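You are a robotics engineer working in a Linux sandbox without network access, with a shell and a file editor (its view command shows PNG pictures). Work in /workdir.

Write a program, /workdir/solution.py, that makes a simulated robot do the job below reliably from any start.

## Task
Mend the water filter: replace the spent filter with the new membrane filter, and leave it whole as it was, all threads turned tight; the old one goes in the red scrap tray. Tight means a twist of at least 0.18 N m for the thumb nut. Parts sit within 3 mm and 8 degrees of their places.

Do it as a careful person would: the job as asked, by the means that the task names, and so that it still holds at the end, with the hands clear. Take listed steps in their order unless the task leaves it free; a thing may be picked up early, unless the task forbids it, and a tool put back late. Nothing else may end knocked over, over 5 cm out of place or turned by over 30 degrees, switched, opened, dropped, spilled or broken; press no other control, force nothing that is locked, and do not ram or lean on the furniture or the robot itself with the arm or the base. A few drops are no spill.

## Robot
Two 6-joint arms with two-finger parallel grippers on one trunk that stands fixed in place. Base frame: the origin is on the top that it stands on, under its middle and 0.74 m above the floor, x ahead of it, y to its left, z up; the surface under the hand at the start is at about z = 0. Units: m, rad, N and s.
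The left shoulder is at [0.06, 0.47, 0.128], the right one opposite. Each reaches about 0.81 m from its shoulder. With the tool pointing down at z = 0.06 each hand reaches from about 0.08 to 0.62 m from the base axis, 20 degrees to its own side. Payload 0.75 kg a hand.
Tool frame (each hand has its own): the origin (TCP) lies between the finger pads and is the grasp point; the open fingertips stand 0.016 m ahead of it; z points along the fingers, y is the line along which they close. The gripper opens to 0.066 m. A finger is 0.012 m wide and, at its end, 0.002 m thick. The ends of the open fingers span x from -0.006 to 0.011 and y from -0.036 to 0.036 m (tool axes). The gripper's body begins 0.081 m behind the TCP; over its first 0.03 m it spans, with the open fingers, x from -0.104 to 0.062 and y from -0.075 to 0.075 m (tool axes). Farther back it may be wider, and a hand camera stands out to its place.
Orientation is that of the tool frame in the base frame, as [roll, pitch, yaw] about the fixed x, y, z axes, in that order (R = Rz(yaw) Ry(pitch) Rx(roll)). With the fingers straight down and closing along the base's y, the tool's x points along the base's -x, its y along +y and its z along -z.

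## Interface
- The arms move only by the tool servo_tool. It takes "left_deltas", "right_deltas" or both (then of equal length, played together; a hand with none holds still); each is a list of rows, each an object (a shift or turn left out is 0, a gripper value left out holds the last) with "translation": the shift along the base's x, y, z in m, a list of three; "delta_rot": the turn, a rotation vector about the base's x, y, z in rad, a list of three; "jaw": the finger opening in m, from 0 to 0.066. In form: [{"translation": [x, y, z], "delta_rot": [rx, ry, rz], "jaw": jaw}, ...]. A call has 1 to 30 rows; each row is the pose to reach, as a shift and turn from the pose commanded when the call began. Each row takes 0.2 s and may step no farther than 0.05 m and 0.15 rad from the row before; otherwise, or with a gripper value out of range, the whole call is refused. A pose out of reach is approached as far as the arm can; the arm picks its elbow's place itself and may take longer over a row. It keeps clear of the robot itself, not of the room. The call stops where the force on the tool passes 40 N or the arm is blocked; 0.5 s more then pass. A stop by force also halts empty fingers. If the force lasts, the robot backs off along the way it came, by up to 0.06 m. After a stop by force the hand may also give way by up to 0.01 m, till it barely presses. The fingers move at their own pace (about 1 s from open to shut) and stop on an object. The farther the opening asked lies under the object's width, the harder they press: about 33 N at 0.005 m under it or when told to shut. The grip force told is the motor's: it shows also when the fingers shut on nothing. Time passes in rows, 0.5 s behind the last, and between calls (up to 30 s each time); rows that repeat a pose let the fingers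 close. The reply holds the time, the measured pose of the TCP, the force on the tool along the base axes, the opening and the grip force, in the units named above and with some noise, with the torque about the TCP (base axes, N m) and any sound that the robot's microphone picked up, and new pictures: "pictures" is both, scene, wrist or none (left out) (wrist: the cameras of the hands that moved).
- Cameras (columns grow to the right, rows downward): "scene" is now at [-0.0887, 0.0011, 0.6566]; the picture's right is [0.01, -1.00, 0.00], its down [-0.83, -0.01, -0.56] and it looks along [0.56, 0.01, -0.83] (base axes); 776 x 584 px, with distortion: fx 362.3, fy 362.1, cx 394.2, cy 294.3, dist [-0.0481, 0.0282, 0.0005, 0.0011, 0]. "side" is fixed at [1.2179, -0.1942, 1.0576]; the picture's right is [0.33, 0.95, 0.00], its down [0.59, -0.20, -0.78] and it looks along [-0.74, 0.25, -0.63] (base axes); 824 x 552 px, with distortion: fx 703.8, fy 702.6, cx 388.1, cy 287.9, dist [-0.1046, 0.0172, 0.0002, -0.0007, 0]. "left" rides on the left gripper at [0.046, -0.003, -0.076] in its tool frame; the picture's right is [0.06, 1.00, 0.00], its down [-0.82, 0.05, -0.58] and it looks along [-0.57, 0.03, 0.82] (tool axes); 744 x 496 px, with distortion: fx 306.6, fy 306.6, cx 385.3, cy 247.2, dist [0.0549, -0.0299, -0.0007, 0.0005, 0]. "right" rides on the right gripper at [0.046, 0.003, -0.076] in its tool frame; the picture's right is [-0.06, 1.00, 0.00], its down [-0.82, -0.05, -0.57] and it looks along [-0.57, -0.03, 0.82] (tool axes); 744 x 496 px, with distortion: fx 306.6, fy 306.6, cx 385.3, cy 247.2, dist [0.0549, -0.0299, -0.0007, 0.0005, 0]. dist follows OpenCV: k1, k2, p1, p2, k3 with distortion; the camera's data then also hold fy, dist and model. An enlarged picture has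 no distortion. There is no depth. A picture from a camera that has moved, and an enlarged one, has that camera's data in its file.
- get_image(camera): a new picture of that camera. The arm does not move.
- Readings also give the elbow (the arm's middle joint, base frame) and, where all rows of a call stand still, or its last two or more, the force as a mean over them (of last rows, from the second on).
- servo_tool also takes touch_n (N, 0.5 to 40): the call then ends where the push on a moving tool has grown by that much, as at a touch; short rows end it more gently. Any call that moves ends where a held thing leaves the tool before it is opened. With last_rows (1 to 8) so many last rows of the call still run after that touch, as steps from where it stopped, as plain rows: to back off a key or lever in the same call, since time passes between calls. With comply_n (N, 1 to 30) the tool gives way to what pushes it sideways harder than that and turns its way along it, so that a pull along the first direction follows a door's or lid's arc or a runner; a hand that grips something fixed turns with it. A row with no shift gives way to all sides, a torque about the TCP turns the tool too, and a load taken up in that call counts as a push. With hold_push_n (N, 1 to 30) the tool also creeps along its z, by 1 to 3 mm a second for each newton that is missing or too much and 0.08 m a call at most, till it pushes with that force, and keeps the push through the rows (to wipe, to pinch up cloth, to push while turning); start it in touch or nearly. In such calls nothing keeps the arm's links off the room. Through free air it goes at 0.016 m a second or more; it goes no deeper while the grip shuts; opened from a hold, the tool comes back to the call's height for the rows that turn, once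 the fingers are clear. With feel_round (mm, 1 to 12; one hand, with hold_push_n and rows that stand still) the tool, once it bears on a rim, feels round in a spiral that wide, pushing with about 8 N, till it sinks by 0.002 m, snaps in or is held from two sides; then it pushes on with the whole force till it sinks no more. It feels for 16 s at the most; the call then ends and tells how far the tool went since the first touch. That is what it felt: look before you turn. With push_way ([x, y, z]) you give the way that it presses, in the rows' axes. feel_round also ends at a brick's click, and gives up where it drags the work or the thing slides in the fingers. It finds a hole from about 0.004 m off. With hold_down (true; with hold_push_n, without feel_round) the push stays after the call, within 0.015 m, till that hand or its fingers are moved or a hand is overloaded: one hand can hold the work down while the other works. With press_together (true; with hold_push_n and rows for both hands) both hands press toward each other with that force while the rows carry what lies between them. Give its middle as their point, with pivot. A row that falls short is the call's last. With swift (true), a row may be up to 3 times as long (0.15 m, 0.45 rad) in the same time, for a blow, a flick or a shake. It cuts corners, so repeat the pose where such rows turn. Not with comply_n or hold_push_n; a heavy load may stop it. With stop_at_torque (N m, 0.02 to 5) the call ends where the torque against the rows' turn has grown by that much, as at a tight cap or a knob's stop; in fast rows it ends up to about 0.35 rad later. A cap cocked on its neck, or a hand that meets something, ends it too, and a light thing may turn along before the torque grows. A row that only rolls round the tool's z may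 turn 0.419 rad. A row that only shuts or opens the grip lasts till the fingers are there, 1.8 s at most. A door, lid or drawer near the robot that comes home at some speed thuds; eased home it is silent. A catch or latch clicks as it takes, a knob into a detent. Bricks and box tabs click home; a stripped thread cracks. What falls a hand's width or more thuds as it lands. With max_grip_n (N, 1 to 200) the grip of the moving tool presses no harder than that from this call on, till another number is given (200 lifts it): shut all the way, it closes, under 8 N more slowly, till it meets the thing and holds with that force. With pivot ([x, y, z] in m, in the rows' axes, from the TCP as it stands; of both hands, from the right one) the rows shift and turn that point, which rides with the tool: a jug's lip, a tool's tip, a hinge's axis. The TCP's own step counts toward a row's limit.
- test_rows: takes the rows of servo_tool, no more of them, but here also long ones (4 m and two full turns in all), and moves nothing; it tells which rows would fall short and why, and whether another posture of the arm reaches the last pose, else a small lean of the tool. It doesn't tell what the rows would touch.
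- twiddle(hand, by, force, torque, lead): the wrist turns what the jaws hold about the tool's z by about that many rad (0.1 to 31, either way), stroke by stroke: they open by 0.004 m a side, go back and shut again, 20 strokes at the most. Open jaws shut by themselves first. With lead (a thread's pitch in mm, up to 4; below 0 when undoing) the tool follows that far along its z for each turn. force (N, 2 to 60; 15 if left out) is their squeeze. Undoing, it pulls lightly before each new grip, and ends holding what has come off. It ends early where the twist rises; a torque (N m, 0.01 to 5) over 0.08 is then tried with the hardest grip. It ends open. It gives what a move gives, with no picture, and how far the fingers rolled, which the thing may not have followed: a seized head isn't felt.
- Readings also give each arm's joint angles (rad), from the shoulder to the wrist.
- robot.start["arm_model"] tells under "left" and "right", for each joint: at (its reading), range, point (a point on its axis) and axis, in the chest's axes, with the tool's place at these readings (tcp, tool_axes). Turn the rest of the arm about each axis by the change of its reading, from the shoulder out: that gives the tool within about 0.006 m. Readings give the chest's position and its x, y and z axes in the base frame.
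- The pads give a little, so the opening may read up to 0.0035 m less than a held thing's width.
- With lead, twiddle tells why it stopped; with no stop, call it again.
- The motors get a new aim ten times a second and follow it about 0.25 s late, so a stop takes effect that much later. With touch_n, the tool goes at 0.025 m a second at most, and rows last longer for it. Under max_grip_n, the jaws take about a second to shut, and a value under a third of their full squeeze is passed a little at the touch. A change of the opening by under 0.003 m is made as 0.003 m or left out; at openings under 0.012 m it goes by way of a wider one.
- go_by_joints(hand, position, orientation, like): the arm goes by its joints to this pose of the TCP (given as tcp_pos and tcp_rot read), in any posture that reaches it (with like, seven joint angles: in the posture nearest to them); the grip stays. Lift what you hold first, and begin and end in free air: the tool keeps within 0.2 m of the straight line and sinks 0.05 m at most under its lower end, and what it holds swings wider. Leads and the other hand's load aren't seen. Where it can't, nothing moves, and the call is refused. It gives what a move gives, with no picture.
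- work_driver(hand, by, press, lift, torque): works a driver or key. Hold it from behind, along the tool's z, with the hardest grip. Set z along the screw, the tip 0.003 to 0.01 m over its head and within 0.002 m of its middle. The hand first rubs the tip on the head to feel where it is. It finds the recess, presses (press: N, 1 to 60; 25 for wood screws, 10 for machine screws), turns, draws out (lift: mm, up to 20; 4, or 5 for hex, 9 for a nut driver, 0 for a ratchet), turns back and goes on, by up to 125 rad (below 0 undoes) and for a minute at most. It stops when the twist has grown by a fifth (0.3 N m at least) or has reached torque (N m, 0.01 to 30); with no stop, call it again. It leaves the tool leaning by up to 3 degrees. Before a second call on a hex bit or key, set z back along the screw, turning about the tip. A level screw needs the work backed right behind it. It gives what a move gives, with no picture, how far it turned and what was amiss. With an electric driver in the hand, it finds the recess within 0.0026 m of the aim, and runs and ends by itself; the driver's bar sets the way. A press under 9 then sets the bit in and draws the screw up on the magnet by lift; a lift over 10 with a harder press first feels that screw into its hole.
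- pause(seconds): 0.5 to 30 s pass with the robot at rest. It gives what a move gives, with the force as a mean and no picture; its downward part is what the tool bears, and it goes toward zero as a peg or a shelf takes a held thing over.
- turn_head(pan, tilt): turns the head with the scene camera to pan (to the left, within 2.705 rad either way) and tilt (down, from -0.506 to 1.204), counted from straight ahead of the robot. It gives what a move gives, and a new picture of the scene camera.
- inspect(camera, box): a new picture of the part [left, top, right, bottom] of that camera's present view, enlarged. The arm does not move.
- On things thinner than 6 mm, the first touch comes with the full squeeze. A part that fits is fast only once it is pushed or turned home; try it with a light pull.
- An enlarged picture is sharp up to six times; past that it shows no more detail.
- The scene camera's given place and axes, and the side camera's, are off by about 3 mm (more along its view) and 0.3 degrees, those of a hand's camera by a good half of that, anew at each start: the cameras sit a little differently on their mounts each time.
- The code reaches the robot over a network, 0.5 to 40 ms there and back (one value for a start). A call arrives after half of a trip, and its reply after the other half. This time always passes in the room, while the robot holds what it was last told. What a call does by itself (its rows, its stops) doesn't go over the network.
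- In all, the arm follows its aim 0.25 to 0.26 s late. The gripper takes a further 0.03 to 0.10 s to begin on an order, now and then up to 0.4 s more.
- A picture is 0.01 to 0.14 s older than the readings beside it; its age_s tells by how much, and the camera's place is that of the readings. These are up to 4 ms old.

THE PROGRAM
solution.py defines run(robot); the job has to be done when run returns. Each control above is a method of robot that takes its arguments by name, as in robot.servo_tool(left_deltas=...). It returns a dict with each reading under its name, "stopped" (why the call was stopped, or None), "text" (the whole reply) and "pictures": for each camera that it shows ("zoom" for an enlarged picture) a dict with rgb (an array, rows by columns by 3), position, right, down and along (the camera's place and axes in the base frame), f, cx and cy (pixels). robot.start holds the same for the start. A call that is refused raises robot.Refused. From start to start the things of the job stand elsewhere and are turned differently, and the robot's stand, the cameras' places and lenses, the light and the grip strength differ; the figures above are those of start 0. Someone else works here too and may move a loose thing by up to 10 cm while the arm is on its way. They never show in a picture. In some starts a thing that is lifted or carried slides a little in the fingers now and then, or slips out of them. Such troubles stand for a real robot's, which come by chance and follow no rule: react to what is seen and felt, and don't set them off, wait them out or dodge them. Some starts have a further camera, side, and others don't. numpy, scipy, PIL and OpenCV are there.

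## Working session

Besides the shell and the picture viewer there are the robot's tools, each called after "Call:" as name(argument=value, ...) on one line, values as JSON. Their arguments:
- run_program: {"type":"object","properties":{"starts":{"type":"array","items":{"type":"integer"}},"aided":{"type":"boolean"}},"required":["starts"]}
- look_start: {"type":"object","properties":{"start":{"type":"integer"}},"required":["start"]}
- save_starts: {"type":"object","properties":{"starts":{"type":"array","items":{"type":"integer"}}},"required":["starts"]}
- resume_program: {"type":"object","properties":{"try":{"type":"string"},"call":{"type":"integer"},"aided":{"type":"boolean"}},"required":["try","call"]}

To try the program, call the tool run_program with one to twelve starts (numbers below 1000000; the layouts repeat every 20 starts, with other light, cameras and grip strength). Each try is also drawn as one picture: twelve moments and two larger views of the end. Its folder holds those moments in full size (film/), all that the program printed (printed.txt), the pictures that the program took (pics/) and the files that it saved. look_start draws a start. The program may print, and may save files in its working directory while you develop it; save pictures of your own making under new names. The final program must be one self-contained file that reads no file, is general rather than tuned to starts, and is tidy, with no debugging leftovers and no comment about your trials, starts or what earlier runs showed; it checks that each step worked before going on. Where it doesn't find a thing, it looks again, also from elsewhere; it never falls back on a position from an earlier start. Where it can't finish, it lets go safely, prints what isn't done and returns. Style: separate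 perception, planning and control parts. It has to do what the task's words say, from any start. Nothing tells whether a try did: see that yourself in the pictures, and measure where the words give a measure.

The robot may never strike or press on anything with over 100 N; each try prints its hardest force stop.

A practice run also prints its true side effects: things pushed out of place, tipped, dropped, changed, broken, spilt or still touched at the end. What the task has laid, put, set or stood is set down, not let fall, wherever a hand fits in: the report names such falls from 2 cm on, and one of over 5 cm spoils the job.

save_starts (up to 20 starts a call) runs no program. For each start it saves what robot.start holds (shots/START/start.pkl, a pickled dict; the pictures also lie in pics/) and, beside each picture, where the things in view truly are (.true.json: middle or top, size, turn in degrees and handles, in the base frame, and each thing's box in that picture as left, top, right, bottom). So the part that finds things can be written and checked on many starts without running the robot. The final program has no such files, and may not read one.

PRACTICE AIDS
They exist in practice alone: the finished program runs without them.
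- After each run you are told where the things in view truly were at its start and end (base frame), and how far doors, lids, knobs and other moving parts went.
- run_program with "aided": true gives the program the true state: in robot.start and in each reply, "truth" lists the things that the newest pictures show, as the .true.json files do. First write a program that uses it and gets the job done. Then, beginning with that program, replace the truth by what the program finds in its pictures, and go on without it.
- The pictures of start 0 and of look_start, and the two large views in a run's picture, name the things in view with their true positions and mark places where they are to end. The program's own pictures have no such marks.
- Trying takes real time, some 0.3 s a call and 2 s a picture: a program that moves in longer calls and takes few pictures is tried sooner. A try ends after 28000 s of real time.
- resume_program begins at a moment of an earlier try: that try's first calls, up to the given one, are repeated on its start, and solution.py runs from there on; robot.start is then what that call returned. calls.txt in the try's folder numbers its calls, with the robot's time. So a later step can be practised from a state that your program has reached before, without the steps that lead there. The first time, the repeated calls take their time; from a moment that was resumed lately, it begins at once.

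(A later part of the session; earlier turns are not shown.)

```bash
cd /workdir; for f in runs/01[124]_*/trace.txt; do grep -B1 "not seen in its place" $f | grep " look " | awk -v f=${f:5:11} '{print f, $0}' | sed 's/corr.*|//' | cut -c1-170; done | grep -v start69 | head -30; awk '/===== 11/{f=1} /===== 13/{f=0} f' runs/014_start70/trace.txt | grep -v " settle \| move " | cut -c1-200 | head -70
```

```text
011_start40 #506 t650 r look False 0.46/90  right thumb nut:- 0.00/0;
011_start44 #43 t60 l look True 0.68/474  left pipe link err[-1.4 2.1 -0.1] z157.9 tilt 0.0/0 yaw 0.3/0 0.30/36;
011_start44 #51 t78 l look True 0.68/512  left pipe link err[-1.7 -1.7 -0.2] z157.8 tilt 0.0/0 yaw 0.2/0 0.26/37;
011_start44 #59 t94 l look True 0.75/559  left pipe link err[-1.8 -4.6 -0.2] z157.8 tilt 0.0/0 yaw 0.4/0 0.33/47;
011_start44 #67 t112 l look True 0.76/561  left pipe link err[-1.8 -5.3 -0.3] z157.7 tilt 0.0/0 yaw 0.4/0 0.28/40;
011_start44 #197 t295 r look True 0.62/599  right thumb nut err[0.2 -7.7 -0.3] z157.2 tilt 0.0/0 0.07/4;
011_start44 #320 t463 l look True 0.52/362  spent filter err[0.7 -0.3 -0.5] z23.0 tilt 0.0/0 yaw 0.1/0 0.06/8;
011_start44 #333 t499 l look True 0.58/402  spent filter err[-0.1 0.4 -1.2] z22.3 tilt 0.0/0 yaw 0.1/0 0.04/5;
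011_start44 #346 t536 l look True 0.61/424  spent filter err[-0.3 0.2 -0.9] z22.6 tilt 0.0/0 yaw 0.1/0 0.07/8;
011_start44 #359 t573 l look True 0.63/438  spent filter err[-0.3 0.5 -1.1] z22.4 tilt 0.0/0 yaw 0.1/0 0.09/11;
011_start44 #372 t610 l look True 0.64/446  spent filter err[-0.3 0.3 -0.8] z22.7 tilt 0.0/0 yaw 0.1/0 0.08/10;
011_start44 #385 t646 l look True 0.64/445  spent filter err[-0.3 0.5 -1.0] z22.5 tilt 0.0/0 yaw 0.1/0 0.06/7;
011_start48 #561 t728 l look False 0.00/0  left thumb nut err[30.2 -71.7 -0.5] z0.0 tilt 0.0/0 0.00/0;
012_start77 #653 t911 l look True 0.53/212  left pipe link err[-4.6 -50.2 0.0] z0.0 tilt 0.0/0 yaw -0.1/1 0.09/12;
014_start51 #522 t741 l look False 0.04/8  left thumb nut err[-77.9 -9.1 -0.5] z0.0 tilt 0.0/0 0.00/0;
014_start61 #692 t950 r look True 0.58/258  right pipe link err[-79.6 8.0 0.0] z9.0 tilt 0.0/0 yaw 0.3/1 0.00/0;
014_start65 #811 t1121 r look True 0.61/267  right pipe link err[-73.7 15.4 4.0] z9.0 tilt 0.0/90 yaw 0.3/-2 0.00/0;
014_start70 #613 t834 l look True 0.76/666  left thumb nut err[-1.1 -0.2 9.2] z173.7 tilt 0.3/0 0.33/20;
014_start70 #759 t1032 r look True 0.62/280  right pipe link err[-30.8 -94.8 0.0] z9.0 tilt 0.0/0 yaw 0.4/-1 0.00/0;
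#490 t700 ===== 11 put the left thumb nut on
#492 t711 r go [-78.2 -366.9 299.3] miss [-0.1 0.9 0.7][0.2 0.1 -0.0] q [ 0.49 -0.45  1.77  0.    1.87  0.52] lean 0
#493 t714 l go [31.6 408.4 65.2] miss [-0.3 0.7 0.3][0.1 0.1 -0.3] q [ 0.26 -0.01  2.17 -0.09  1.01  0.23] lean 0
#494 t714 l look False 0.27/53 corr [0.0 0.0 0.0][0.0 0.0 0.0] | left thumb nut err[-0.0 1.6 -0.5] z0.0 tilt 0.0/0 0.85/53;
#496 t716 l look False 0.27/59 corr [0.0 0.0 0.0][0.0 0.0 0.0] | left thumb nut err[0.7 1.6 -0.5] z0.0 tilt 0.0/0 0.73/59;
#499 t720 l grip (0,) moved [-0.5 -0.5 -0.1][-0.2 0.1 -0.0] w 0.0281
#501 t722 l look False 0.00/0 corr [0.0 0.0 0.0][0.0 0.0 0.0] | left thumb nut err[1.3 0.8 -0.0] z44.5 tilt 0.5/0 0.80/56; hold [-0.2 0.1 -0.2][-0.0 0.3 -0.0]
#502 t728 l go [1.6 149.9 221.3] miss [-0.3 0.0 0.7][-0.1 0.0 0.2] q [ 0.92  0.23  1.31 -0.09  1.63  0.87] lean 0
#503 t728 l look True 0.76/571 corr [-0.3 -0.2 -0.2][0.0 -0.1 0.1] | left thumb nut err[0.7 0.1 -1.5] z200.0 tilt 0.2/1 0.76/51; hold [-0.3 0.1 -0.0][-0.0 0.6 -0.0]
#505 t730 l look True 0.70/486 corr [0.1 -0.3 -0.1][0.1 -0.1 0.0] | left thumb nut err[1.0 -0.5 -1.8] z179.7 tilt 0.7/1 0.81/56; hold [-0.4 0.1 0.1][0.0 0.9 -0.0]
#508 t733 l push -3.0 moved [0.6 -0.7 -4.0][0.4 0.4 0.0] [0.3 149.8 197.4] F [-1.4, 2.1, 1.6] w 0.0281
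#509 t734 l push -3.0 moved [0.3 -0.0 -2.1][0.3 0.2 0.1] [0.7 149.8 195.3] F [-2.1, 3.9, 4.1] w 0.0281
#510 t735 l push -3.0 moved [0.1 0.1 -0.1][0.0 -0.1 -0.0] [0.8 149.9 195.2] F [0.0, 1.8, 6.7] w 0.0281
#511 t736 l push -4.5 moved [0.4 0.0 -0.3][0.1 -0.0 0.0] [1.2 149.9 194.8] F [-5.4, 7.9, 5.6] w 0.0281
#511 t736    MISSED [0.6 0.1 8.5][0.2 0.3 0.0]
#513 t737 l look True 0.71/485 corr [-0.1 -0.1 -0.1][0.0 -0.0 0.0] | left thumb nut err[1.3 -0.2 -2.0] z178.5 tilt 0.5/1 0.77/51; hold [-0.4 0.1 0.3][0.0 1.3 -0.0]
#514 t739 l push -3.0 moved [0.4 -0.5 -3.5][0.3 0.4 0.0] [0.1 149.8 196.5] F [-2.0, 3.0, 1.2] w 0.0281
#515 t740 l push -3.0 moved [-0.1 -0.0 -1.0][0.1 0.0 0.0] [0.0 149.7 195.5] F [-2.4, 4.4, 5.0] w 0.0281
#516 t741 l push -3.0 moved [0.7 -0.2 -0.3][-0.0 -0.1 0.1] [0.7 149.6 195.2] F [-2.8, 3.1, 5.7] w 0.0281
#517 t742 l push -4.5 moved [0.4 0.2 -0.4][-0.0 0.1 -0.0] [1.1 149.8 194.8] F [-4.7, 7.9, 6.1] w 0.0281
#517 t742    MISSED [0.6 -0.2 8.3][0.0 0.6 0.0]
#519 t743 l look True 0.68/445 corr [-0.0 -0.2 -0.0][0.0 -0.0 0.0] | left thumb nut err[1.2 -0.6 -1.8] z178.7 tilt 0.4/2 0.70/47; hold [-0.5 0.1 0.3][0.0 1.3 -0.0]
#521 t745 l push -3.0 moved [-0.3 -0.0 -2.6][0.3 0.4 0.1] [-1.3 150.3 198.3] F [-0.2, 1.1, 3.7] w 0.0281
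#522 t746 l push -3.0 moved [0.3 -0.4 -2.2][0.3 0.2 -0.1] [-1.0 149.9 196.1] F [-3.1, 5.3, 4.1] w 0.0281
#523 t747 l push -3.0 moved [0.1 -0.1 0.0][-0.1 -0.0 -0.0] [-0.9 149.8 196.1] F [0.9, -2.1, 12.7] w 0.0281
#524 t748 l push -4.5 moved [0.1 -0.1 0.0][0.0 0.0 -0.0] [-0.8 149.7 196.1] F [-5.5, 7.7, 5.9] w 0.0281
#524 t748    MISSED [-1.2 -0.1 9.6][0.3 0.3 -0.0]
#526 t750 l look True 0.68/470 corr [-0.2 0.1 -0.1][0.0 -0.0 0.0] | left thumb nut err[0.7 0.3 -1.6] z178.9 tilt 0.4/2 0.69/48; hold [-0.5 0.2 0.3][0.0 1.5 -0.0]
#529 t753 l push -3.0 moved [0.4 -0.5 -3.5][0.4 0.3 0.0] [-0.2 150.9 197.4] F [-2.3, 3.5, 0.4] w 0.0281
#530 t754 l push -3.0 moved [0.5 -0.2 -1.8][0.2 0.2 0.0] [0.3 150.7 195.6] F [-2.2, 4.3, 2.4] w 0.0281
#531 t755 l push -3.0 moved [0.1 -0.1 -0.1][-0.0 -0.0 -0.0] [0.5 150.7 195.5] F [0.0, 1.4, 6.5] w 0.0281
#532 t756 l push -4.5 moved [0.4 -0.2 -0.4][0.0 -0.0 0.0] [0.9 150.4 195.2] F [-4.5, 6.8, 5.3] w 0.0281
#532 t756    MISSED [0.5 0.7 8.6][0.3 0.3 -0.0]
#534 t757 l look True 0.69/460 corr [-0.1 -0.1 0.2][0.0 -0.1 -0.0] | left thumb nut err[0.7 -0.2 -1.3] z179.2 tilt 0.5/2 0.75/52; hold [-0.5 0.1 0.3][0.0 1.5 -0.0]
#537 t760 l push -3.0 moved [-0.0 -0.6 -3.2][0.2 0.4 0.0] [-1.2 148.7 198.4] F [-2.3, 2.5, 1.9] w 0.0281
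#538 t761 l push -3.0 moved [0.2 -0.4 -2.2][0.2 0.2 0.0] [-1.0 148.3 196.2] F [-0.5, 1.3, 6.5] w 0.0281
#539 t762 l push -3.0 moved [0.0 0.0 0.0][-0.0 0.0 -0.0] [-0.9 148.3 196.2] F [-1.5, 1.9, 7.1] w 0.0281
#540 t764 l push -4.5 moved [0.1 -0.1 -0.0][-0.0 -0.0 -0.0] [-0.8 148.3 196.2] F [-5.9, 9.1, 5.1] w 0.0281
#540 t764    MISSED [-1.1 -1.6 9.7][0.3 0.2 0.0]
#542 t764 l look True 0.69/474 corr [-0.0 -0.1 -0.1][0.0 -0.0 -0.0] | left thumb nut err[0.5 -0.4 -2.1] z179.4 tilt 0.4/2 0.76/52; hold [-0.5 0.0 0.3][0.0 1.5 -0.0]
#544 t767 l push -3.0 moved [0.1 0.2 -2.7][0.4 0.4 0.0] [-0.5 151.0 198.9] F [-1.3, 1.2, 2.1] w 0.0281
#545 t768 l push -3.0 moved [0.1 -0.4 -2.8][0.3 0.3 0.1] [-0.3 150.6 196.0] F [1.0, -0.6, 7.5] w 0.0281
#546 t769 l push -3.0 moved [0.0 0.0 0.1][-0.0 0.0 -0.0] [-0.3 150.6 196.1] F [-0.2, 1.7, 8.4] w 0.0281
#547 t770 l push -4.5 moved [0.0 0.0 0.0][-0.0 0.0 -0.0] [-0.3 150.6 196.1] F [-3.3, 3.0, 7.8] w 0.0281
#547 t770    MISSED [-0.8 0.8 9.7][0.4 0.6 0.0]
#549 t771 l look True 0.68/450 corr [-0.0 -0.2 0.1][0.0 -0.0 0.0] | left thumb nut err[0.8 0.2 -1.3] z179.2 tilt 0.6/2 0.75/53; hold [-0.5 0.1 0.3][0.0 1.3 -0.0]
#551 t773 l push -3.0 moved [0.1 -0.0 -4.3][0.3 0.4 -0.1] [0.2 149.8 196.9] F [-1.1, 2.8, 1.2] w 0.0281
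#552 t774 l push -3.0 moved [0.1 -0.2 -1.4][0.2 0.2 0.1] [0.3 149.6 195.4] F [-2.5, 3.6, 4.4] w 0.0281
#553 t776 l push -3.0 moved [0.2 0.1 -0.2][0.1 -0.1 -0.0] [0.5 149.7 195.2] F [-1.4, 1.7, 6.0] w 0.0281
#554 t777 l push -4.5 moved [0.3 0.0 -0.2][0.1 0.0 0.1] [0.8 149.7 195.0] F [-5.4, 7.5, 5.2] w 0.0281
#554 t777    MISSED [0.6 -0.1 8.6][0.2 0.1 -0.0]
#556 t778 l look True 0.66/438 corr [-0.1 -0.0 -0.0][0.0 -0.0 0.0] | left thumb nut err[0.8 -0.3 -1.4] z179.1 tilt 0.1/2 0.69/47; hold [-0.5 0.0 0.3][0.1 1.5 -0.0]
#557 t779 l push -3.0 moved [0.5 -0.5 -4.3][0.4 0.4 0.0] [-0.3 149.0 196.4] F [-2.9, 3.1, 0.4] w 0.0281
#558 t780 l push -3.0 moved [0.1 -0.1 -0.2][0.0 0.0 0.0] [-0.2 148.9 196.2] F [-1.2, 1.9, 8.1] w 0.0281
#559 t781 l push -4.5 moved [0.0 0.0 0.1][0.0 0.0 -0.0] [-0.1 148.9 196.3] F [-6.4, 8.5, 6.3] w 0.0281
#559 t781    MISSED [-0.5 -1.0 9.8][0.3 0.4 0.0]
#561 t782 l look True 0.69/478 corr [-0.2 0.0 0.0][0.0 -0.0 -0.0] | left thumb nut err[0.6 0.3 -1.6] z178.9 tilt 0.5/2 0.74/51; hold [-0.5 0.0 0.2][0.1 1.4 0.0]
#562 t783 l push -3.0 moved [0.4 -0.4 -3.3][0.3 0.4 0.0] [0.3 151.5 197.0] F [1.0, -0.5, 4.2] w 0.0281
#563 t784 l push -3.0 moved [-0.2 -0.1 -1.2][0.1 0.1 0.0] [0.1 151.3 195.8] F [-0.6, 0.2, 5.4] w 0.0281
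#564 t786 l push -3.0 moved [0.2 -0.4 -0.5][-0.0 -0.1 0.0] [0.3 151.0 195.3] F [3.1, -2.7, 8.8] w 0.0281
#565 t787 l push -4.5 moved [0.3 -0.1 -0.0][-0.0 -0.0 0.0] [0.6 150.9 195.3] F [-2.6, 3.8, 6.5] w 0.0281
#565 t787    MISSED [0.4 0.9 8.9][0.0 0.1 -0.0]
#567 t788 l look True 0.68/457 corr [0.2 0.0 -0.2][0.0 -0.0 0.0] | left thumb nut err[0.6 -0.1 -2.3] z179.2 tilt 0.3/2 0.72/48; hold [-0.5 0.1 0.4][0.1 1.6 -0.0]
#570 t791 l push -3.0 moved [0.6 -0.3 -3.7][0.4 0.4 0.0] [-1.9 149.5 197.8] F [-1.7, 3.2, 2.8] w 0.0281
#571 t792 l push -3.0 moved [-0.1 -0.4 -1.7][0.2 0.1 0.0] [-1.9 149.1 196.1] F [-2.4, 4.5, 4.2] w 0.0281
#572 t793 l push -3.0 moved [0.0 0.0 0.0][-0.0 0.0 -0.0] [-1.9 149.1 196.1] F [-1.6, 1.5, 7.5] w 0.0281
#573 t794 l push -4.5 moved [0.1 -0.1 0.1][-0.0 -0.0 -0.0] [-1.8 149.0 196.2] F [-6.3, 8.1, 5.3] w 0.0281
#573 t794    MISSED [-2.2 -0.9 9.6][0.0 0.6 -0.0]
#575 t795 l look True 0.70/478 corr [-0.2 -0.1 0.4][-0.0 -0.1 0.0] | left thumb nut err[0.9 0.3 -2.1] z179.4 tilt 0.5/2 0.75/53; hold [-0.5 0.1 0.4][0.1 1.6 -0.0]
#580 t800 l push -3.0 moved [0.0 0.2 -3.1][0.4 0.3 0.0] [-1.6 151.5 198.5] F [-2.1, 3.1, 1.7] w 0.0281
```

```bash
cd /workdir && ls && wc -l src/*.py && cat build.sh && cat /tmp/ed1.py
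```

```text
H.py
__pycache__
ba.py
build.sh
ck
dev.py
f1.py
f2.py
kin0.py
mc.py
mc2.py
mc3.py
mc4.py
mc5.py
mc6.py
mc7.py
mock.py
mont.py
pics
plot.py
relook.py
runs
shots
sl.py
solution.py
src
src_old
src_v1
src_v2
src_v3
src_v4
src_v5
start0
t1.py
t10.py
t11.py
t12.py
t13.py
t14.py
t15.py
t16.py
t17.py
t18.py
t19.py
t2.py
t20.py
t21.py
t22.py
t23.py
t24.py
t25.py
t26.py
t27.py
t28.py
t3.py
t30.py
t31.py
t32.py
t33.py
t34.py
t4.py
t40.py
t41.py
t42.py
t43.py
t44.py
t45.py
t46.py
t47.py
t48.py
t49.py
t5.py
t50.py
t51.py
t52.py
t53.py
t54.py
t55.py
t56.py
t57.py
t6.py
t7.py
t8.py
t9.py
v
wb1.py
   247 src/a_geom.py
   126 src/b_kit.py
   317 src/c_vision.py
   360 src/d_scene.py
   346 src/e_arm.py
   243 src/f_plan.py
   334 src/g_hand.py
   376 src/h_job.py
    11 src/i_run.py
    11 src/x_exp.py
   101 src/z_dev.py
  2472 total
#!/bin/bash
# build.sh dev [until] | final
cd /workdir/src; cat a_geom.py b_kit.py c_vision.py d_scene.py e_arm.py f_plan.py g_hand.py h_job.py > ../solution.py
if [ "$1" = dev ]; then cat z_dev.py $3 >> ../solution.py; printf "def run(robot): dev_run(robot,${2:-99})\n" >> ../solution.py; else cat i_run.py >> ../solution.py; fi
python3 -m py_compile ../solution.py
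import re
def sub(f,a,b,n=1):
    s=open(f).read(); assert s.count(a)>=1,(f,a); assert n!=1 or s.count(a)==1,(f,a,s.count(a)); open(f,'w').write(s.replace(a,b))
def between(f,a,b,new):
    s=open(f).read(); i=s.index(a); j=s.index(b,i) if b else len(s); open(f,'w').write(s[:i]+new+s[j:])
```

```bash
cd /workdir && cat src/a_geom.py src/b_kit.py src/c_vision.py
```

```text
import collections
import copy
import itertools

import cv2
import numpy as np
from scipy.optimize import linear_sum_assignment
from scipy.spatial import ConvexHull
from scipy.spatial.transform import Rotation

# ======================================================================================
# Geometry: poses are 4 x 4 matrices, lengths are metres, angles radians
# ======================================================================================

MM = 0.001
DEG = np.pi / 180
EX, EY, EZ = np.eye(3)


def turn(vector):
    return cv2.Rodrigues(np.asarray(vector, float).reshape(3, 1))[0]


def turn_vector(matrix):
    return Rotation.from_matrix(matrix).as_rotvec()


def pose(position=(0, 0, 0), rotation=None):
    result = np.eye(4)
    result[:3, 3] = position
    if rotation is not None:
        result[:3, :3] = rotation
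    return result


def inverse(p):
    return pose(-p[:3, :3].T @ p[:3, 3], p[:3, :3].T)


def tidied(p):
    """The pose with rounding errors taken out of its rotation."""
    rotation = p[:3, :3]
    return pose(p[:3, 3], rotation @ (3 * np.eye(3) - rotation.T @ rotation) / 2)


def apply(p, points):
    return np.asarray(points, float) @ p[:3, :3].T + p[:3, 3]


def shifted(p, shift):
    return pose(p[:3, 3] + shift, p[:3, :3])


def nudged(p, step):
    """The pose after a shift (step[:3]) and a turn about its origin (step[3:]), in outer axes."""
    return pose(p[:3, 3] + step[:3], turn(step[3:]) @ p[:3, :3])


def difference(goal, p):
    """The step for which nudged(p, step) is the goal."""
    return np.r_[goal[:3, 3] - p[:3, 3], turn_vector(goal[:3, :3] @ p[:3, :3].T)]


def norm(vectors):
    return np.sqrt(np.sum(np.square(vectors), axis=-1))


def unit(vectors):
    return vectors / np.maximum(norm(vectors), 1e-12)[..., None]


def angle_between(a, b):
    return float(np.arccos(np.clip(unit(a) @ unit(b), -1, 1)))


def wrapped(angle):
    return (angle + np.pi) % (2 * np.pi) - np.pi


def yaw_of(p):
    return float(np.arctan2(p[1, 0] - p[0, 1], p[0, 0] + p[1, 1]))


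def upright(position, yaw=0.0):
    return pose(position, turn(EZ * yaw))


def raised(p, height):
    return shifted(p, EZ * height)


def grid(*axes):
    return np.stack(np.meshgrid(*axes), -1).reshape(-1, len(axes))


# ======================================================================================
# Solids: they give points along their edges, can be hit by rays, and tell their distance
# ======================================================================================

EDGE_STEP = 1.0 * MM


def line_samples(a, b):
    count = max(2, int(norm(b - a) / EDGE_STEP))
    along = (np.arange(count) + 0.5)[:, None] / count
    return a + along * (b - a), np.tile((b - a) / count, (count, 1))


def join_samples(samples):
    if not samples:
        return np.zeros((0, 3)), np.zeros((0, 3))
    return np.vstack([s[0] for s in samples]), np.vstack([s[1] for s in samples])


class Hull:
    """The convex hull of some corners. Without 'traced' it only hides what is behind it."""

    label = None

    def __init__(self, corners, material, traced=True):
        self.corners = np.array(corners, float)
        self.material = material
        hull = ConvexHull(self.corners)
        self.faces = hull.simplices
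        self.planes = np.unique(np.round(hull.equations, 8), axis=0)
        self.middle = (self.corners.min(0) + self.corners.max(0)) / 2
        self.radius = norm(self.corners - self.middle).max()
        creases = set()
        for face, others in enumerate(hull.neighbors if traced else []):
            for other in others:
                if hull.equations[face, :3] @ hull.equations[other, :3] < 0.999:
                    creases.add(tuple(sorted(set(hull.simplices[face]) & set(hull.simplices[other]))))
        self.creases = join_samples([line_samples(*self.corners[list(c)]) for c in sorted(creases)])

    def edges(self, eye):
        return self.creases

    def hit(self, eye, rays):
        slope = self.planes[:, :3] @ rays.T
        gap = -(self.planes[:, :3] @ eye + self.planes[:, 3])[:, None]
        reach = gap / np.where(np.abs(slope) < 1e-12, 1e-12, slope)
        enter = np.where(slope < 0, reach, -np.inf).max(0)
        leave = np.where(slope >= 0, reach, np.inf).min(0)
        return np.where((enter < leave) & (enter > 0), enter, np.inf)

    def distance(self, points):
        return (points @ self.planes[:, :3].T + self.planes[:, 3]).max(-1)

    def skin(self, step=0.01):
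        """Points on the surface, about a step apart."""
        points = []
        for a, b, c in self.corners[self.faces]:
            count = int(np.ceil(max(norm(a - b), norm(b - c), norm(c - a)) / step))
            u, v = grid(*[np.linspace(0, 1, count + 1)] * 2).T
            points.append((a + np.outer(u, b - a) + np.outer(v, c - a))[u + v < 1.001])
        points = np.vstack(points)
        return np.vstack([self.corners, points[np.unique(np.round(points / step), axis=0, return_index=True)[1]]])


def block(size_x, size_y, low, high, material, at=(0, 0), traced=True):
    corners = [(at[0] + sx * size_x / 2, at[1] + sy * size_y / 2, z)
               for sx in (-1, 1) for sy in (-1, 1) for z in (low, high)]
    return Hull(corners, material, traced)


class Round:
    """A solid of revolution about the z axis of its frame, given by (radius, height) pairs.
    Between the two heights of 'label' it may have any colour."""

    def __init__(self, profile, material, frame=None, traced=True, label=None):
        self.profile = np.array(profile, float)
        self.material, self.label = material, label
        self.frame = np.eye(4) if frame is None else frame
        self.back = inverse(self.frame)
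        self.traced = traced
        low, high = self.profile[0, 1], self.profile[-1, 1]
        self.middle = apply(self.frame, [0, 0, (low + high) / 2])
        self.radius = np.hypot(self.profile[:, 0].max(), (high - low) / 2)
        self.bands = [(r0, z0, z1, (r1 - r0) / (z1 - z0))
                      for (r0, z0), (r1, z1) in zip(self.profile, self.profile[1:]) if z1 > z0]
        rims = []
        for radius, z in self.profile if traced else []:
            count = max(40, int(2 * np.pi * radius / EDGE_STEP))
            angles = np.arange(count) * 2 * np.pi / count
            cos, sin = radius * np.cos(angles), radius * np.sin(angles)
            rims.append((np.c_[cos, sin, np.full(count, z)], np.c_[-sin, cos, 0 * cos] * 2 * np.pi / count))
        self.rims = join_samples(rims)

    def edges(self, eye):
        x, y, z = apply(self.back, eye)
        samples = [self.rims]
        for r0, z0, z1, slope in self.bands if self.traced else []:
            ratio = (r0 + slope * (z - z0)) / max(np.hypot(x, y), 1e-9)
            for side in (-1, 1) if abs(ratio) < 1 else ():
                angle = np.arctan2(y, x) + side * np.arccos(ratio)
                out = np.array([np.cos(angle), np.sin(angle), 0])
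                samples.append(line_samples(r0 * out + z0 * EZ, (r0 + slope * (z1 - z0)) * out + z1 * EZ))
        points, steps = join_samples(samples)
        return apply(self.frame, points), steps @ self.frame[:3, :3].T

    def hit(self, eye, rays):
        ex, ey, ez = apply(self.back, eye)
        dx, dy, dz = (rays @ self.frame[:3, :3]).T
        dz = np.where(np.abs(dz) < 1e-9, 1e-9, dz)
        best = np.full(len(rays), np.inf)
        for r0, z0, z1, slope in self.bands:
            level = r0 + slope * (ez - z0)
            a = dx * dx + dy * dy - (slope * dz) ** 2
            a = np.where(np.abs(a) < 1e-12, 1e-12, a)
            b = ex * dx + ey * dy - level * slope * dz
            square = b * b - a * (ex * ex + ey * ey - level * level)
            reach = (-b - np.sqrt(np.maximum(square, 0))) / a
            z = ez + reach * dz
            best = np.where((square > 0) & (z >= z0) & (z <= z1) & (reach > 0) & (reach < best), reach, best)
            for z, radius in ((z0, r0), (z1, r0 + slope * (z1 - z0))):
                reach = (z - ez) / dz
                inside = (ex + reach * dx) ** 2 + (ey + reach * dy) ** 2 <= radius * radius
                best = np.where(inside & (reach > 0) & (reach < best), reach, best)
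        return best

    def distance(self, points):
        x, y, z = apply(self.back, points).T
        aside = np.hypot(x, y) - self.profile[:, 0].max()
        beyond = np.maximum(self.profile[0, 1] - z, z - self.profile[-1, 1])
        return np.where((aside > 0) & (beyond > 0), np.hypot(aside, beyond), np.maximum(aside, beyond))

    def skin(self, step=0.01):
        radius, low, high = self.profile[:, 0].max(), self.profile[0, 1], self.profile[-1, 1]
        angle, z = grid(np.arange(12) * np.pi / 6, np.linspace(low, high, 2 + int((high - low) / step))).T
        return apply(self.frame, np.c_[radius * np.cos(angle), radius * np.sin(angle), z])


class Body:
    """Solids that move as one."""

    def __init__(self, name, solids, place=None):
        self.name = name
        self.solids = solids
        self.place = np.eye(4) if place is None else place

    def distance(self, points):
        local = apply(inverse(self.place), points)
        return np.min([solid.distance(local) for solid in self.solids], axis=0)

    def skin(self, step=0.01):
        return np.vstack([solid.skin(step) for solid in self.solids])

# ======================================================================================
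# The kit and the fingers: what they look like. The rack's frame has its y along the row
# of filters and z = 0 on the table; a part's frame is at the middle of its underside
# ======================================================================================

# name: redness, blueness, their spreads, least and greatest brightness (see colour_features)
MATERIALS = {
    "unknown": (0.0, 0.0, 9.0, 9.0, 0.0, 9.0),
    "hidden": (0.0, 0.0, 9.0, 9.0, 0.0, 9.0),
    "table": (0.04, -0.10, 0.09, 0.14, 4.7, 5.6),
    "mat": (-0.23, 0.25, 0.12, 0.12, 4.0, 5.25),
    "base": (-0.10, 0.05, 0.08, 0.08, 4.1, 5.2),
    "steel": (0.0, 0.03, 0.09, 0.09, 4.2, 5.6),
    "screw": (0.0, 0.0, 0.10, 0.11, 3.8, 5.6),
    "black": (0.0, 0.02, 0.14, 0.14, 2.5, 4.3),
    "white": (0.0, -0.01, 0.07, 0.08, 5.1, 5.6),
    "seal": (-0.6, 0.5, 0.35, 0.25, 4.5, 5.5),
    "blue": (-0.6, 0.5, 0.35, 0.25, 4.4, 5.5),
    "green": (-0.75, -0.45, 0.35, 0.2, 4.1, 5.3),
    "brown": (0.45, -0.55, 0.18, 0.3, 3.9, 5.2),
    "stained": (0.09, -0.07, 0.09, 0.10, 4.4, 5.5),
    "yellow": (0.13, -0.95, 0.12, 0.42, 4.7, 5.6),
    "cork": (0.35, -0.45, 0.16, 0.22, 4.3, 5.4),
    "red": (1.05, -0.05, 0.35, 0.18, 4.3, 5.5),
}
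MATERIAL = {name: number for number, name in enumerate(MATERIALS)}
MATERIAL_TABLE = np.array(list(MATERIALS.values()), np.float32)
SPENT, FRESH = "brown", "yellow"
FITTED_COLOURS = ("white", "blue", SPENT, "green")

MAT_SIZE, MAT_TOP = np.array([0.3058, 0.6756]), 0.009
RING_Y, RING_RADIUS, RING_TOP = -0.2602, 0.030, 0.0227
PITCH, STUD_Y, STUD_TOP, BASE_TOP = 0.063, 0.150, 0.176, 0.0422
FOOT_Z, FILTER_RADIUS, FILTER_SHOULDER, FILTER_HEIGHT, NIPPLE_RADIUS = 0.023, 0.024, 0.125, 0.149, 0.008
LABEL_HEIGHTS, LABEL_HALF_ANGLE = (0.040, 0.100), 79 * DEG
BAR_Z, BAR_SIZE = 0.1482, (0.0371, 0.3355, 0.009)
NUT_Z, NUT_RADIUS, NUT_HEIGHT, THREAD_Z, THREAD_LEAD = 0.1572, 0.0147, 0.017, 0.165, 0.00125
LINK_Z, PIPE_Z, PIPE_RADIUS = 0.158, 0.0256, 0.0075
TRAY_SIZE, TRAY_FLOOR = (0.1996, 0.104, 0.035), 0.004
SLOT_YS = PITCH * np.array([1.5, 0.5, -0.5, -1.5])


def board_solids():
    return [block(*MAT_SIZE + 0.08, -0.01, 0, "table", traced=False),
            block(*MAT_SIZE + 0.004, 0, MAT_TOP - 0.0002, "table", traced=False),
            block(*MAT_SIZE, MAT_TOP - 0.0002, MAT_TOP, "mat"),
            Round([(RING_RADIUS, MAT_TOP), (RING_RADIUS, RING_TOP)], "cork", pose((0, RING_Y, 0)))]


def mast_foot_solids():
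    return [Round([(0.062, 0), (0.062, 0.04)], "hidden", pose((0.02, 0, 0)), False)]


def rack_solids():
    solids = [block(0.0913, 0.3438, MAT_TOP, 0.0110, "hidden", traced=False),
              block(0.0913, 0.3438, 0.0110, 0.0112, "steel"),
              block(0.083, 0.335, 0.0112, BASE_TOP, "base", traced=False)]
    return solids + [Round([(0.007, BASE_TOP), (0.007, BAR_Z)], "steel", pose((0, y, 0))) for y in (-STUD_Y, STUD_Y)]


def stud_solids():
    length = STUD_TOP - BAR_Z
    return [Round([(0.004, 0), (0.004, length - MM), (0.003, length)], "screw")]


def filter_solids(colour):
    radius, top, nipple = FILTER_RADIUS, FILTER_SHOULDER, NIPPLE_RADIUS
    return [Round([(radius - 0.0042, 0), (radius, 0.0042), (radius, BASE_TOP - FOOT_Z), (radius, top - 0.0042),
                   (radius - 0.0042, top)], colour, label=LABEL_HEIGHTS),
            Round([(nipple, top), (nipple, FILTER_HEIGHT - 0.0027), (nipple - 0.0015, FILTER_HEIGHT)],
                  "stained" if colour == SPENT else "white")]


def bar_solids():
    top = BAR_SIZE[2]
    holes = [(y, 0.0092) for y in SLOT_YS] + [(-STUD_Y, 0.0052), (STUD_Y, 0.0052)]
    return [block(*BAR_SIZE[:2], 0, top, "steel")] + [
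        Round([(radius, top), (radius, top + 0.0001)], "unknown", pose((0, y, 0))) for y, radius in holes]


def nut_solids():
    return [Round([(0.0070, 0), (0.0070, 0.003)], "black", traced=False),
            Round([(0.0135, 0.003), (NUT_RADIUS, 0.0055), (NUT_RADIUS, 0.0160), (0.0139, NUT_HEIGHT)], "black")]


def link_solids():
    solids = [Round([(PIPE_RADIUS, -PITCH / 2), (PIPE_RADIUS, PITCH / 2)], "white",
                    pose((0, 0, PIPE_Z), turn(EX * np.pi / 2)))]
    for y in (-PITCH / 2, PITCH / 2):
        solids.append(Round([(0.0125, 0.0046), (0.0125, 0.031), (0.0097, 0.034)], "white", pose((0, y, 0))))
        solids.append(Round([(0.01245, 0), (0.01245, 0.0046)], "seal", pose((0, y, 0))))
    return solids


def tray_solids():
    length, width, height = TRAY_SIZE
    return [Hull([(sx * (length / 2 - a - taper), sy * (width / 2 - b - taper), z) for sx in (-1, 1) for sy in (-1, 1)
                  for a, b in ((0.006, 0), (0, 0.006)) for z, taper in ((0, 0.002), (height, 0))], "red")]


BLADE = np.array([(8.7, 0.2, 16.7), (-1.4, -0.1, 15.95), (-22.3, 5.65, -42.2), (15.6, 17.7, -19.9)]) * MM


def on_both_fingers(corners, opening, material, traced=False):
    return [Hull((corners + (0, opening / 2, 0)) * (1, side, 1), material, traced) for side in (-1, 1)]


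def finger_solids(opening, traced=False):
    """The fingers as the hand's camera sees them, in the tool's frame; only the blades have a known outline."""
    back = np.array([(8, 3, 9), (-1, 2, 10), (19, 7, -27), (19, 60, -27), (24, 7, -81), (24, 60, -81),
                     (-24, 7, -42), (-30, 7, -81), (-30, 60, -81)]) * MM
    return (on_both_fingers(BLADE, opening, "black" if traced else "hidden", traced)
            + on_both_fingers(back[2:] if traced else back, opening, "hidden"))


def finger_bulk(opening):
    """The room that the fingers need."""
    corners = np.vstack([BLADE, grid([-0.030, 0.024], [0, 0.042], [-0.081]), grid([-0.003, 0.010], [0.003], [0.016])])
< truncated lines 366-411 >
...ef pixels_of(self, world_points):
        return self.project(apply(inverse(self.place), world_points))

    def contains(self, pixels, margin=3):
        return np.all((pixels > margin) & (pixels < self.size - 1 - margin), axis=-1)

    def colours(self, pixels):
        count = pixels.size // 2
        sheet = np.resize(np.asarray(pixels, np.float32), (count // 512 + 1, 512, 2))
        found = cv2.remap(self.rgb, sheet, None, cv2.INTER_LINEAR, borderMode=cv2.BORDER_REPLICATE)
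        return found.reshape(-1, 3)[:count].reshape(pixels.shape[:-1] + (3,))


def colour_features(rgb):
    """Redness, blueness and brightness, all on a log scale."""
    logs = np.log(np.asarray(rgb, np.float32) + 12)
    return np.stack([logs[..., 0] - logs[..., 1], logs[..., 2] - logs[..., 1], logs.max(-1)], axis=-1)


def likeness(features, material):
    """From 0 to 1: how well colours suit a material (an index, or one index for each colour)."""
    red, blue, red_spread, blue_spread, darkest, brightest = np.moveaxis(MATERIAL_TABLE[material], -1, 0)
    outside = np.maximum(np.maximum(darkest - features[..., 2], features[..., 2] - brightest), 0)
    return np.exp(-0.5 * (((features[..., 0] - red) / red_spread) ** 2
                          + ((features[..., 1] - blue) / blue_spread) ** 2 + (outside / 0.18) ** 2))


def cast(view, bodies, rays):
    """For each ray: the distance to the first solid, its material and the number of its body."""
    depth = np.full(len(rays), np.inf)
    material = np.full(len(rays), MATERIAL["unknown"])
    owner = np.full(len(rays), -1)
    for number, body in enumerate(bodies):
        camera = inverse(body.place) @ view.place
        eye, local = camera[:3, 3], rays @ camera[:3, :3].T
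        for solid in body.solids:
            offset = solid.middle - eye
            near = np.flatnonzero(offset @ offset - np.maximum(local @ offset, 0) ** 2 <= solid.radius ** 2)
            if len(near):
                reach = solid.hit(eye, local[near])
                closer = reach < depth[near]
                near = near[closer]
                depth[near], material[near], owner[near] = reach[closer], MATERIAL[solid.material], number
                if solid.label:
                    height = eye[2] + depth[near] * local[near, 2]
                    material[near[(height > solid.label[0]) & (height < solid.label[1])]] = MATERIAL["unknown"]
    return depth, material, owner


class Outline:
    """The points of the bodies' edges (or of 'only' some) that a view shows between two materials."""

    def __init__(self, view, bodies, spacing=4.0, only=None):
        points, steps, owners, solids = [], [], [], []
        for number, body in enumerate(bodies):
            eye = apply(inverse(body.place), view.place[:3, 3])
            for index, solid in enumerate(body.solids if only is None or body in only else []):
                local, step = solid.edges(eye)
                points.append(local)
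                steps.append(step)
                owners.append(np.full(len(local), number))
                solids.append(np.full(len(local), index))
        self.view, self.bodies = view, bodies
        self.points, self.owner, self.solid = np.vstack(points), np.concatenate(owners), np.concatenate(solids)
        seen = self.in_camera()
        pixels = view.project(seen)
        along = view.project(self.in_camera(self.points + np.vstack(steps))) - pixels
        length = norm(along) * (view.contains(pixels) & (seen[:, 2] > 0.4 * norm(seen)))
        keep = np.flatnonzero(np.diff(np.floor(np.cumsum(length) / spacing), prepend=0) > 0)
        normal = unit(along[keep]) @ np.array([[0, 1], [-1, 0]])
        probes = pixels[keep, None] + normal[:, None] * np.array([-2.4, -0.6, 0, 0.6, 2.4])[:, None]
        depth, material, _ = (a.reshape(-1, 5) for a in cast(view, bodies, view.rays(probes.reshape(-1, 2))))
        clear = ((depth[:, 2] > norm(seen[keep]) - 0.6 * MM) & (material[:, 1] != material[:, 3])
                 & (material[:, 0] == material[:, 1]) & (material[:, 3] == material[:, 4])
                 & np.all(material != MATERIAL["hidden"], axis=1))
        self.index = keep = keep[clear]
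        self.points, self.owner, self.solid = self.points[keep], self.owner[keep], self.solid[keep]
        self.pixels, self.normal, self.sides = pixels[keep], normal[clear], material[clear][:, [0, 4]]

    def in_camera(self, points=None):
        points = self.points if points is None else points
        frames = np.array([inverse(self.view.place) @ body.place for body in self.bodies])[self.owner]
        return np.einsum("nij,nj->ni", frames[:, :3, :3], points) + frames[:, :3, 3]

    def offsets(self):
        """How far each point has moved along its normal since the outline was made, in pixels."""
        return np.sum((self.view.project(self.in_camera()) - self.pixels) * self.normal, axis=1)

    def search(self, reach, keep=3):
        """Finds the likeliest steps of colour across each edge, within so many pixels."""
        pad = 5
        half = int(2 * reach) + pad
        across = np.arange(-half, half + 1) * 0.5
        line = self.pixels[:, None] + self.normal[:, None] * across[:, None]
        aside = self.normal[:, None, ::-1] * (1, -1)
        profile = sum(self.view.colours(line + k * aside) for k in (-1, 0, 1)) / 3
        slope = norm(profile[:, pad + 1:-pad + 3] + profile[:, pad:-pad + 2]
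                     - profile[:, pad - 2:-pad] - profile[:, pad - 3:-pad - 1]) / 2
        before, middle, after = slope[:, :-2], slope[:, 1:-1], slope[:, 2:]
        features = colour_features(profile)
        suits = (np.sqrt(likeness(features[:, 1:-2 * pad + 1], self.sides[:, :1]) + 0.002)
                 * np.sqrt(likeness(features[:, 2 * pad - 1:-1], self.sides[:, 1:]) + 0.002))
        score = suits * middle ** 2 / (middle ** 2 + 18 ** 2)
        score *= (middle >= before) & (middle > after) & self.view.contains(line[:, pad:-pad], 1)
        where = across[pad:-pad] + 0.25 * (before - after) / np.minimum(before - 2 * middle + after, -1e-6)
        best = np.argsort(-score, axis=1)[:, :keep]
        self.found, self.score = np.take_along_axis(where, best, 1), np.take_along_axis(score, best, 1)

    def match(self, blur):
        """For each point the miss to its likeliest step, in pixels, and how sure that is (0 to 1)."""
        miss = self.found - self.offsets()[:, None]
        weight = self.score / (1 + (miss / (2 * blur)) ** 2) ** 2
        best = np.argmax(weight, axis=1)[:, None]
        return np.take_along_axis(miss, best, 1)[:, 0], np.take_along_axis(weight, best, 1)[:, 0]

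    def gradients(self):
        """The points in the world, and the change of their offsets with a shift of them."""
        seen = self.in_camera()
        base = self.view.project(seen)
        slopes = [np.sum((self.view.project(seen + 1e-5 * axis) - base) * self.normal, axis=1) / 1e-5
                  for axis in np.eye(3)]
        return apply(self.view.place, seen), np.array(slopes).T @ self.view.place[:3, :3].T


class Freedom:
    """Views and bodies that may move as one, about a frame. 'spread' is how far, along and about its axes:
    six deviations, or the root of their covariance. Steps are counted in spreads."""

    def __init__(self, members, frame, spread):
        self.members = members
        self.frame = frame.copy()
        self.spread = np.diag(spread) if np.ndim(spread) == 1 else spread
        self.moved = np.zeros(6)
        self.cover = self.spread @ self.spread.T

    def move(self, step):
        shift, spin = np.split(self.spread @ step, 2)
        after = tidied(self.frame @ pose(shift, turn(spin)))
        for member in self.members:
            member.place = tidied(after @ inverse(self.frame) @ member.place)
        self.frame = after
        self.moved += step

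    def columns(self, outline, points, slopes):
        sign = np.array([body in self.members for body in outline.bodies], float)[outline.owner]
        sign -= outline.view in self.members
        axes = self.frame[:3, :3]
        return sign[:, None] * np.c_[slopes @ axes, np.cross(points - self.frame[:3, 3], slopes) @ axes] @ self.spread


class Layout:
    """Where some views and bodies are, so that they can be put back there."""

    def __init__(self, things):
        self.places = [(thing, thing.place) for thing in things]

    def restore(self):
        for thing, place in self.places:
            thing.place = place


def sweep(view, bodies, freedom, reach, only=None):
    """Tries many steps within a freedom's spread at once, and makes the one that meets most edges."""
    outline = Outline(view, bodies, 4.0, only)
    if len(outline.points):
        outline.search(reach, keep=4)
        steps = np.random.default_rng(0).normal(size=(1500, 6)) * np.linspace(0, 1.3, 1500)[:, None]
        offsets = steps @ freedom.columns(outline, *outline.gradients()).T
        met = outline.score / (1 + ((outline.found - offsets[..., None]) / (1 + reach / 12)) ** 2)
        freedom.move(steps[np.argmax(met.max(axis=2).sum(axis=1))])


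def fit(sights, freedoms, reaches=(12, 4), only=None):
    """Moves the freedoms till the outlines lie on the edges of the pictures; sights are (view, bodies)."""
    outlines = []
    for reach in reaches:
        outlines = [Outline(view, bodies, 4.0 if reach < 6 else 6.0, only) for view, bodies in sights]
        outlines = [outline for outline in outlines if len(outline.points)]
        for outline in outlines:
            outline.search(reach)
        for blur in np.geomspace(reach / 2, max(reach / 10, 0.4), 6):
            matrix, pull = np.eye(6 * len(freedoms)), -np.concatenate([freedom.moved for freedom in freedoms])
            for outline in outlines:
                miss, weight = outline.match(blur)
                points, slopes = outline.gradients()
                rows = np.hstack([freedom.columns(outline, points, slopes) for freedom in freedoms])
                weighted = rows.T * weight / (3 * blur) ** 2
                matrix += weighted @ rows
                pull += weighted @ miss
            cover = np.linalg.inv(matrix)
            for number, freedom in enumerate(freedoms):
                own = slice(6 * number, 6 * number + 6)
                freedom.move(cover[own] @ pull)
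                freedom.cover = freedom.spread @ cover[own, own] @ freedom.spread.T
    return outlines


def on_edges(outlines, bodies):
    """For each point of the bodies' outlines, whether it lies on a fitting edge."""
    hits = [np.zeros(0, bool)]
    for outline in outlines:
        miss, weight = outline.match(0.8)
        mine = np.array([body in bodies for body in outline.bodies])[outline.owner]
        hits.append(((np.abs(miss) < 1.2) & (weight > 0.1))[mine])
    return np.concatenate(hits)


def agreement(outlines, bodies):
    """The share of the bodies' outline that lies on fitting edges, and the number of such points."""
    hits = on_edges(outlines, bodies)
    return (float(hits.mean()) if len(hits) else 0.0), int(hits.sum())


def coarse_turn(view, bodies, reach):
    """The view's place, turned by up to so many radians till the colours lie where the bodies put them."""
    rays = view.rays(grid(np.arange(6, view.size[0], 12.0), np.arange(6, view.size[1], 12.0)))
    _, material, _ = cast(view, bodies, rays)
    known = material > MATERIAL["hidden"]
    rays, material = rays[known], material[known]
    small = cv2.resize(view.rgb, None, fx=0.25, fy=0.25, interpolation=cv2.INTER_AREA)
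    features = colour_features(small)
    maps = np.array([likeness(features, m) for m in range(len(MATERIALS))])
    maps = (maps + 0.03) / (maps.mean(axis=(1, 2), keepdims=True) + 0.03)
    maps = np.log(maps) * (likeness(features, MATERIAL["black"]) < 0.5)
    maps = np.pad(maps, ((0, 0), (1, 1), (1, 1)))
    best, span = np.zeros(3), reach
    while span > 0.25 * DEG:
        steps = np.linspace(-span, span, 7)
        trials = best + grid(steps, steps, steps)
        cells = view.project(rays @ Rotation.from_rotvec(trials).as_matrix()) / 4 + 1.125
        columns = np.clip(cells[..., 0].astype(int), 0, maps.shape[2] - 1)
        rows = np.clip(cells[..., 1].astype(int), 0, maps.shape[1] - 1)
        best, span = trials[np.argmax(maps[material, rows, columns].sum(axis=1))], span * 0.4
    return view.place @ pose(rotation=turn(best))


def unlike_table(features, material):
    """From 0 to 1: how well colours stand out as a material's from the pale table, as this picture shows that."""
    told = MATERIAL_TABLE[MATERIAL["table"], :2]
    pale = np.minimum(3 * likeness(features, MATERIAL["table"]), 1)
    table = np.median(features[pale > 0.9, :2], axis=0) if np.mean(pale > 0.9) > 0.15 else told
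    way = MATERIAL_TABLE[material, :2] - told
    return 1 - pale * np.clip(1.3 - 2 * (features[..., :2] - table) @ way / (way @ way), 0, 1)


class Evidence:
    """Where a picture shows a material that the known bodies do not account for."""

    CELL = 3

    def __init__(self, view, bodies, material):
        small = cv2.resize(view.rgb, tuple(view.size // self.CELL), interpolation=cv2.INTER_AREA)
        self.view, self.scale = view, view.size / small.shape[1::-1]
        cells = grid(np.arange(small.shape[1]), np.arange(small.shape[0]))
        depth, known, _ = cast(view, bodies, view.rays((cells + 0.5) * self.scale - 0.5))
        self.depth, known = depth.reshape(small.shape[:2]), known.reshape(small.shape[:2])
        features, sought = colour_features(small), MATERIAL[material]
        self.wanted = np.minimum(3 * likeness(features, sought), 1) * unlike_table(features, sought)
        self.odds = self.wanted - likeness(features, known) * (known > MATERIAL["table"]) * self.wanted

    def score(self, points, normals, size):
        """How well sets of surface points (the last two axes) lie in a patch of that material, about so large."""
        facing = np.sum((self.view.place[:3, 3] - points) * normals, axis=-1) > 0
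        seen = apply(inverse(self.view.place), points)
        pixels = self.view.project(seen)
        window = int(3 * size / np.median(norm(seen)) * self.view.focal[0] / self.CELL) + 3
        odds = self.odds - 0.7 * cv2.blur(self.wanted, (window, window))
        column, row = np.moveaxis(np.clip(pixels / self.scale, 0, np.array(odds.shape[::-1]) - 1).astype(int), -1, 0)
        shown = self.view.contains(pixels) & (seen[..., 2] > 0) & (self.depth[row, column] > norm(seen) - 8 * MM)
        return np.sum(odds[row, column] * shown * facing, axis=-1) / (1 + np.sum(facing, axis=-1))


def shown_colours(view, bodies, points):
    """The colour features at points of the bodies' surfaces, and which of them the view shows."""
    seen = apply(inverse(view.place), points)
    pixels = view.project(seen)
    shown = view.contains(pixels) & (seen[:, 2] > 0) & (cast(view, bodies, unit(seen))[0] > norm(seen) - 2 * MM)
    return colour_features(view.colours(pixels)), shown
```

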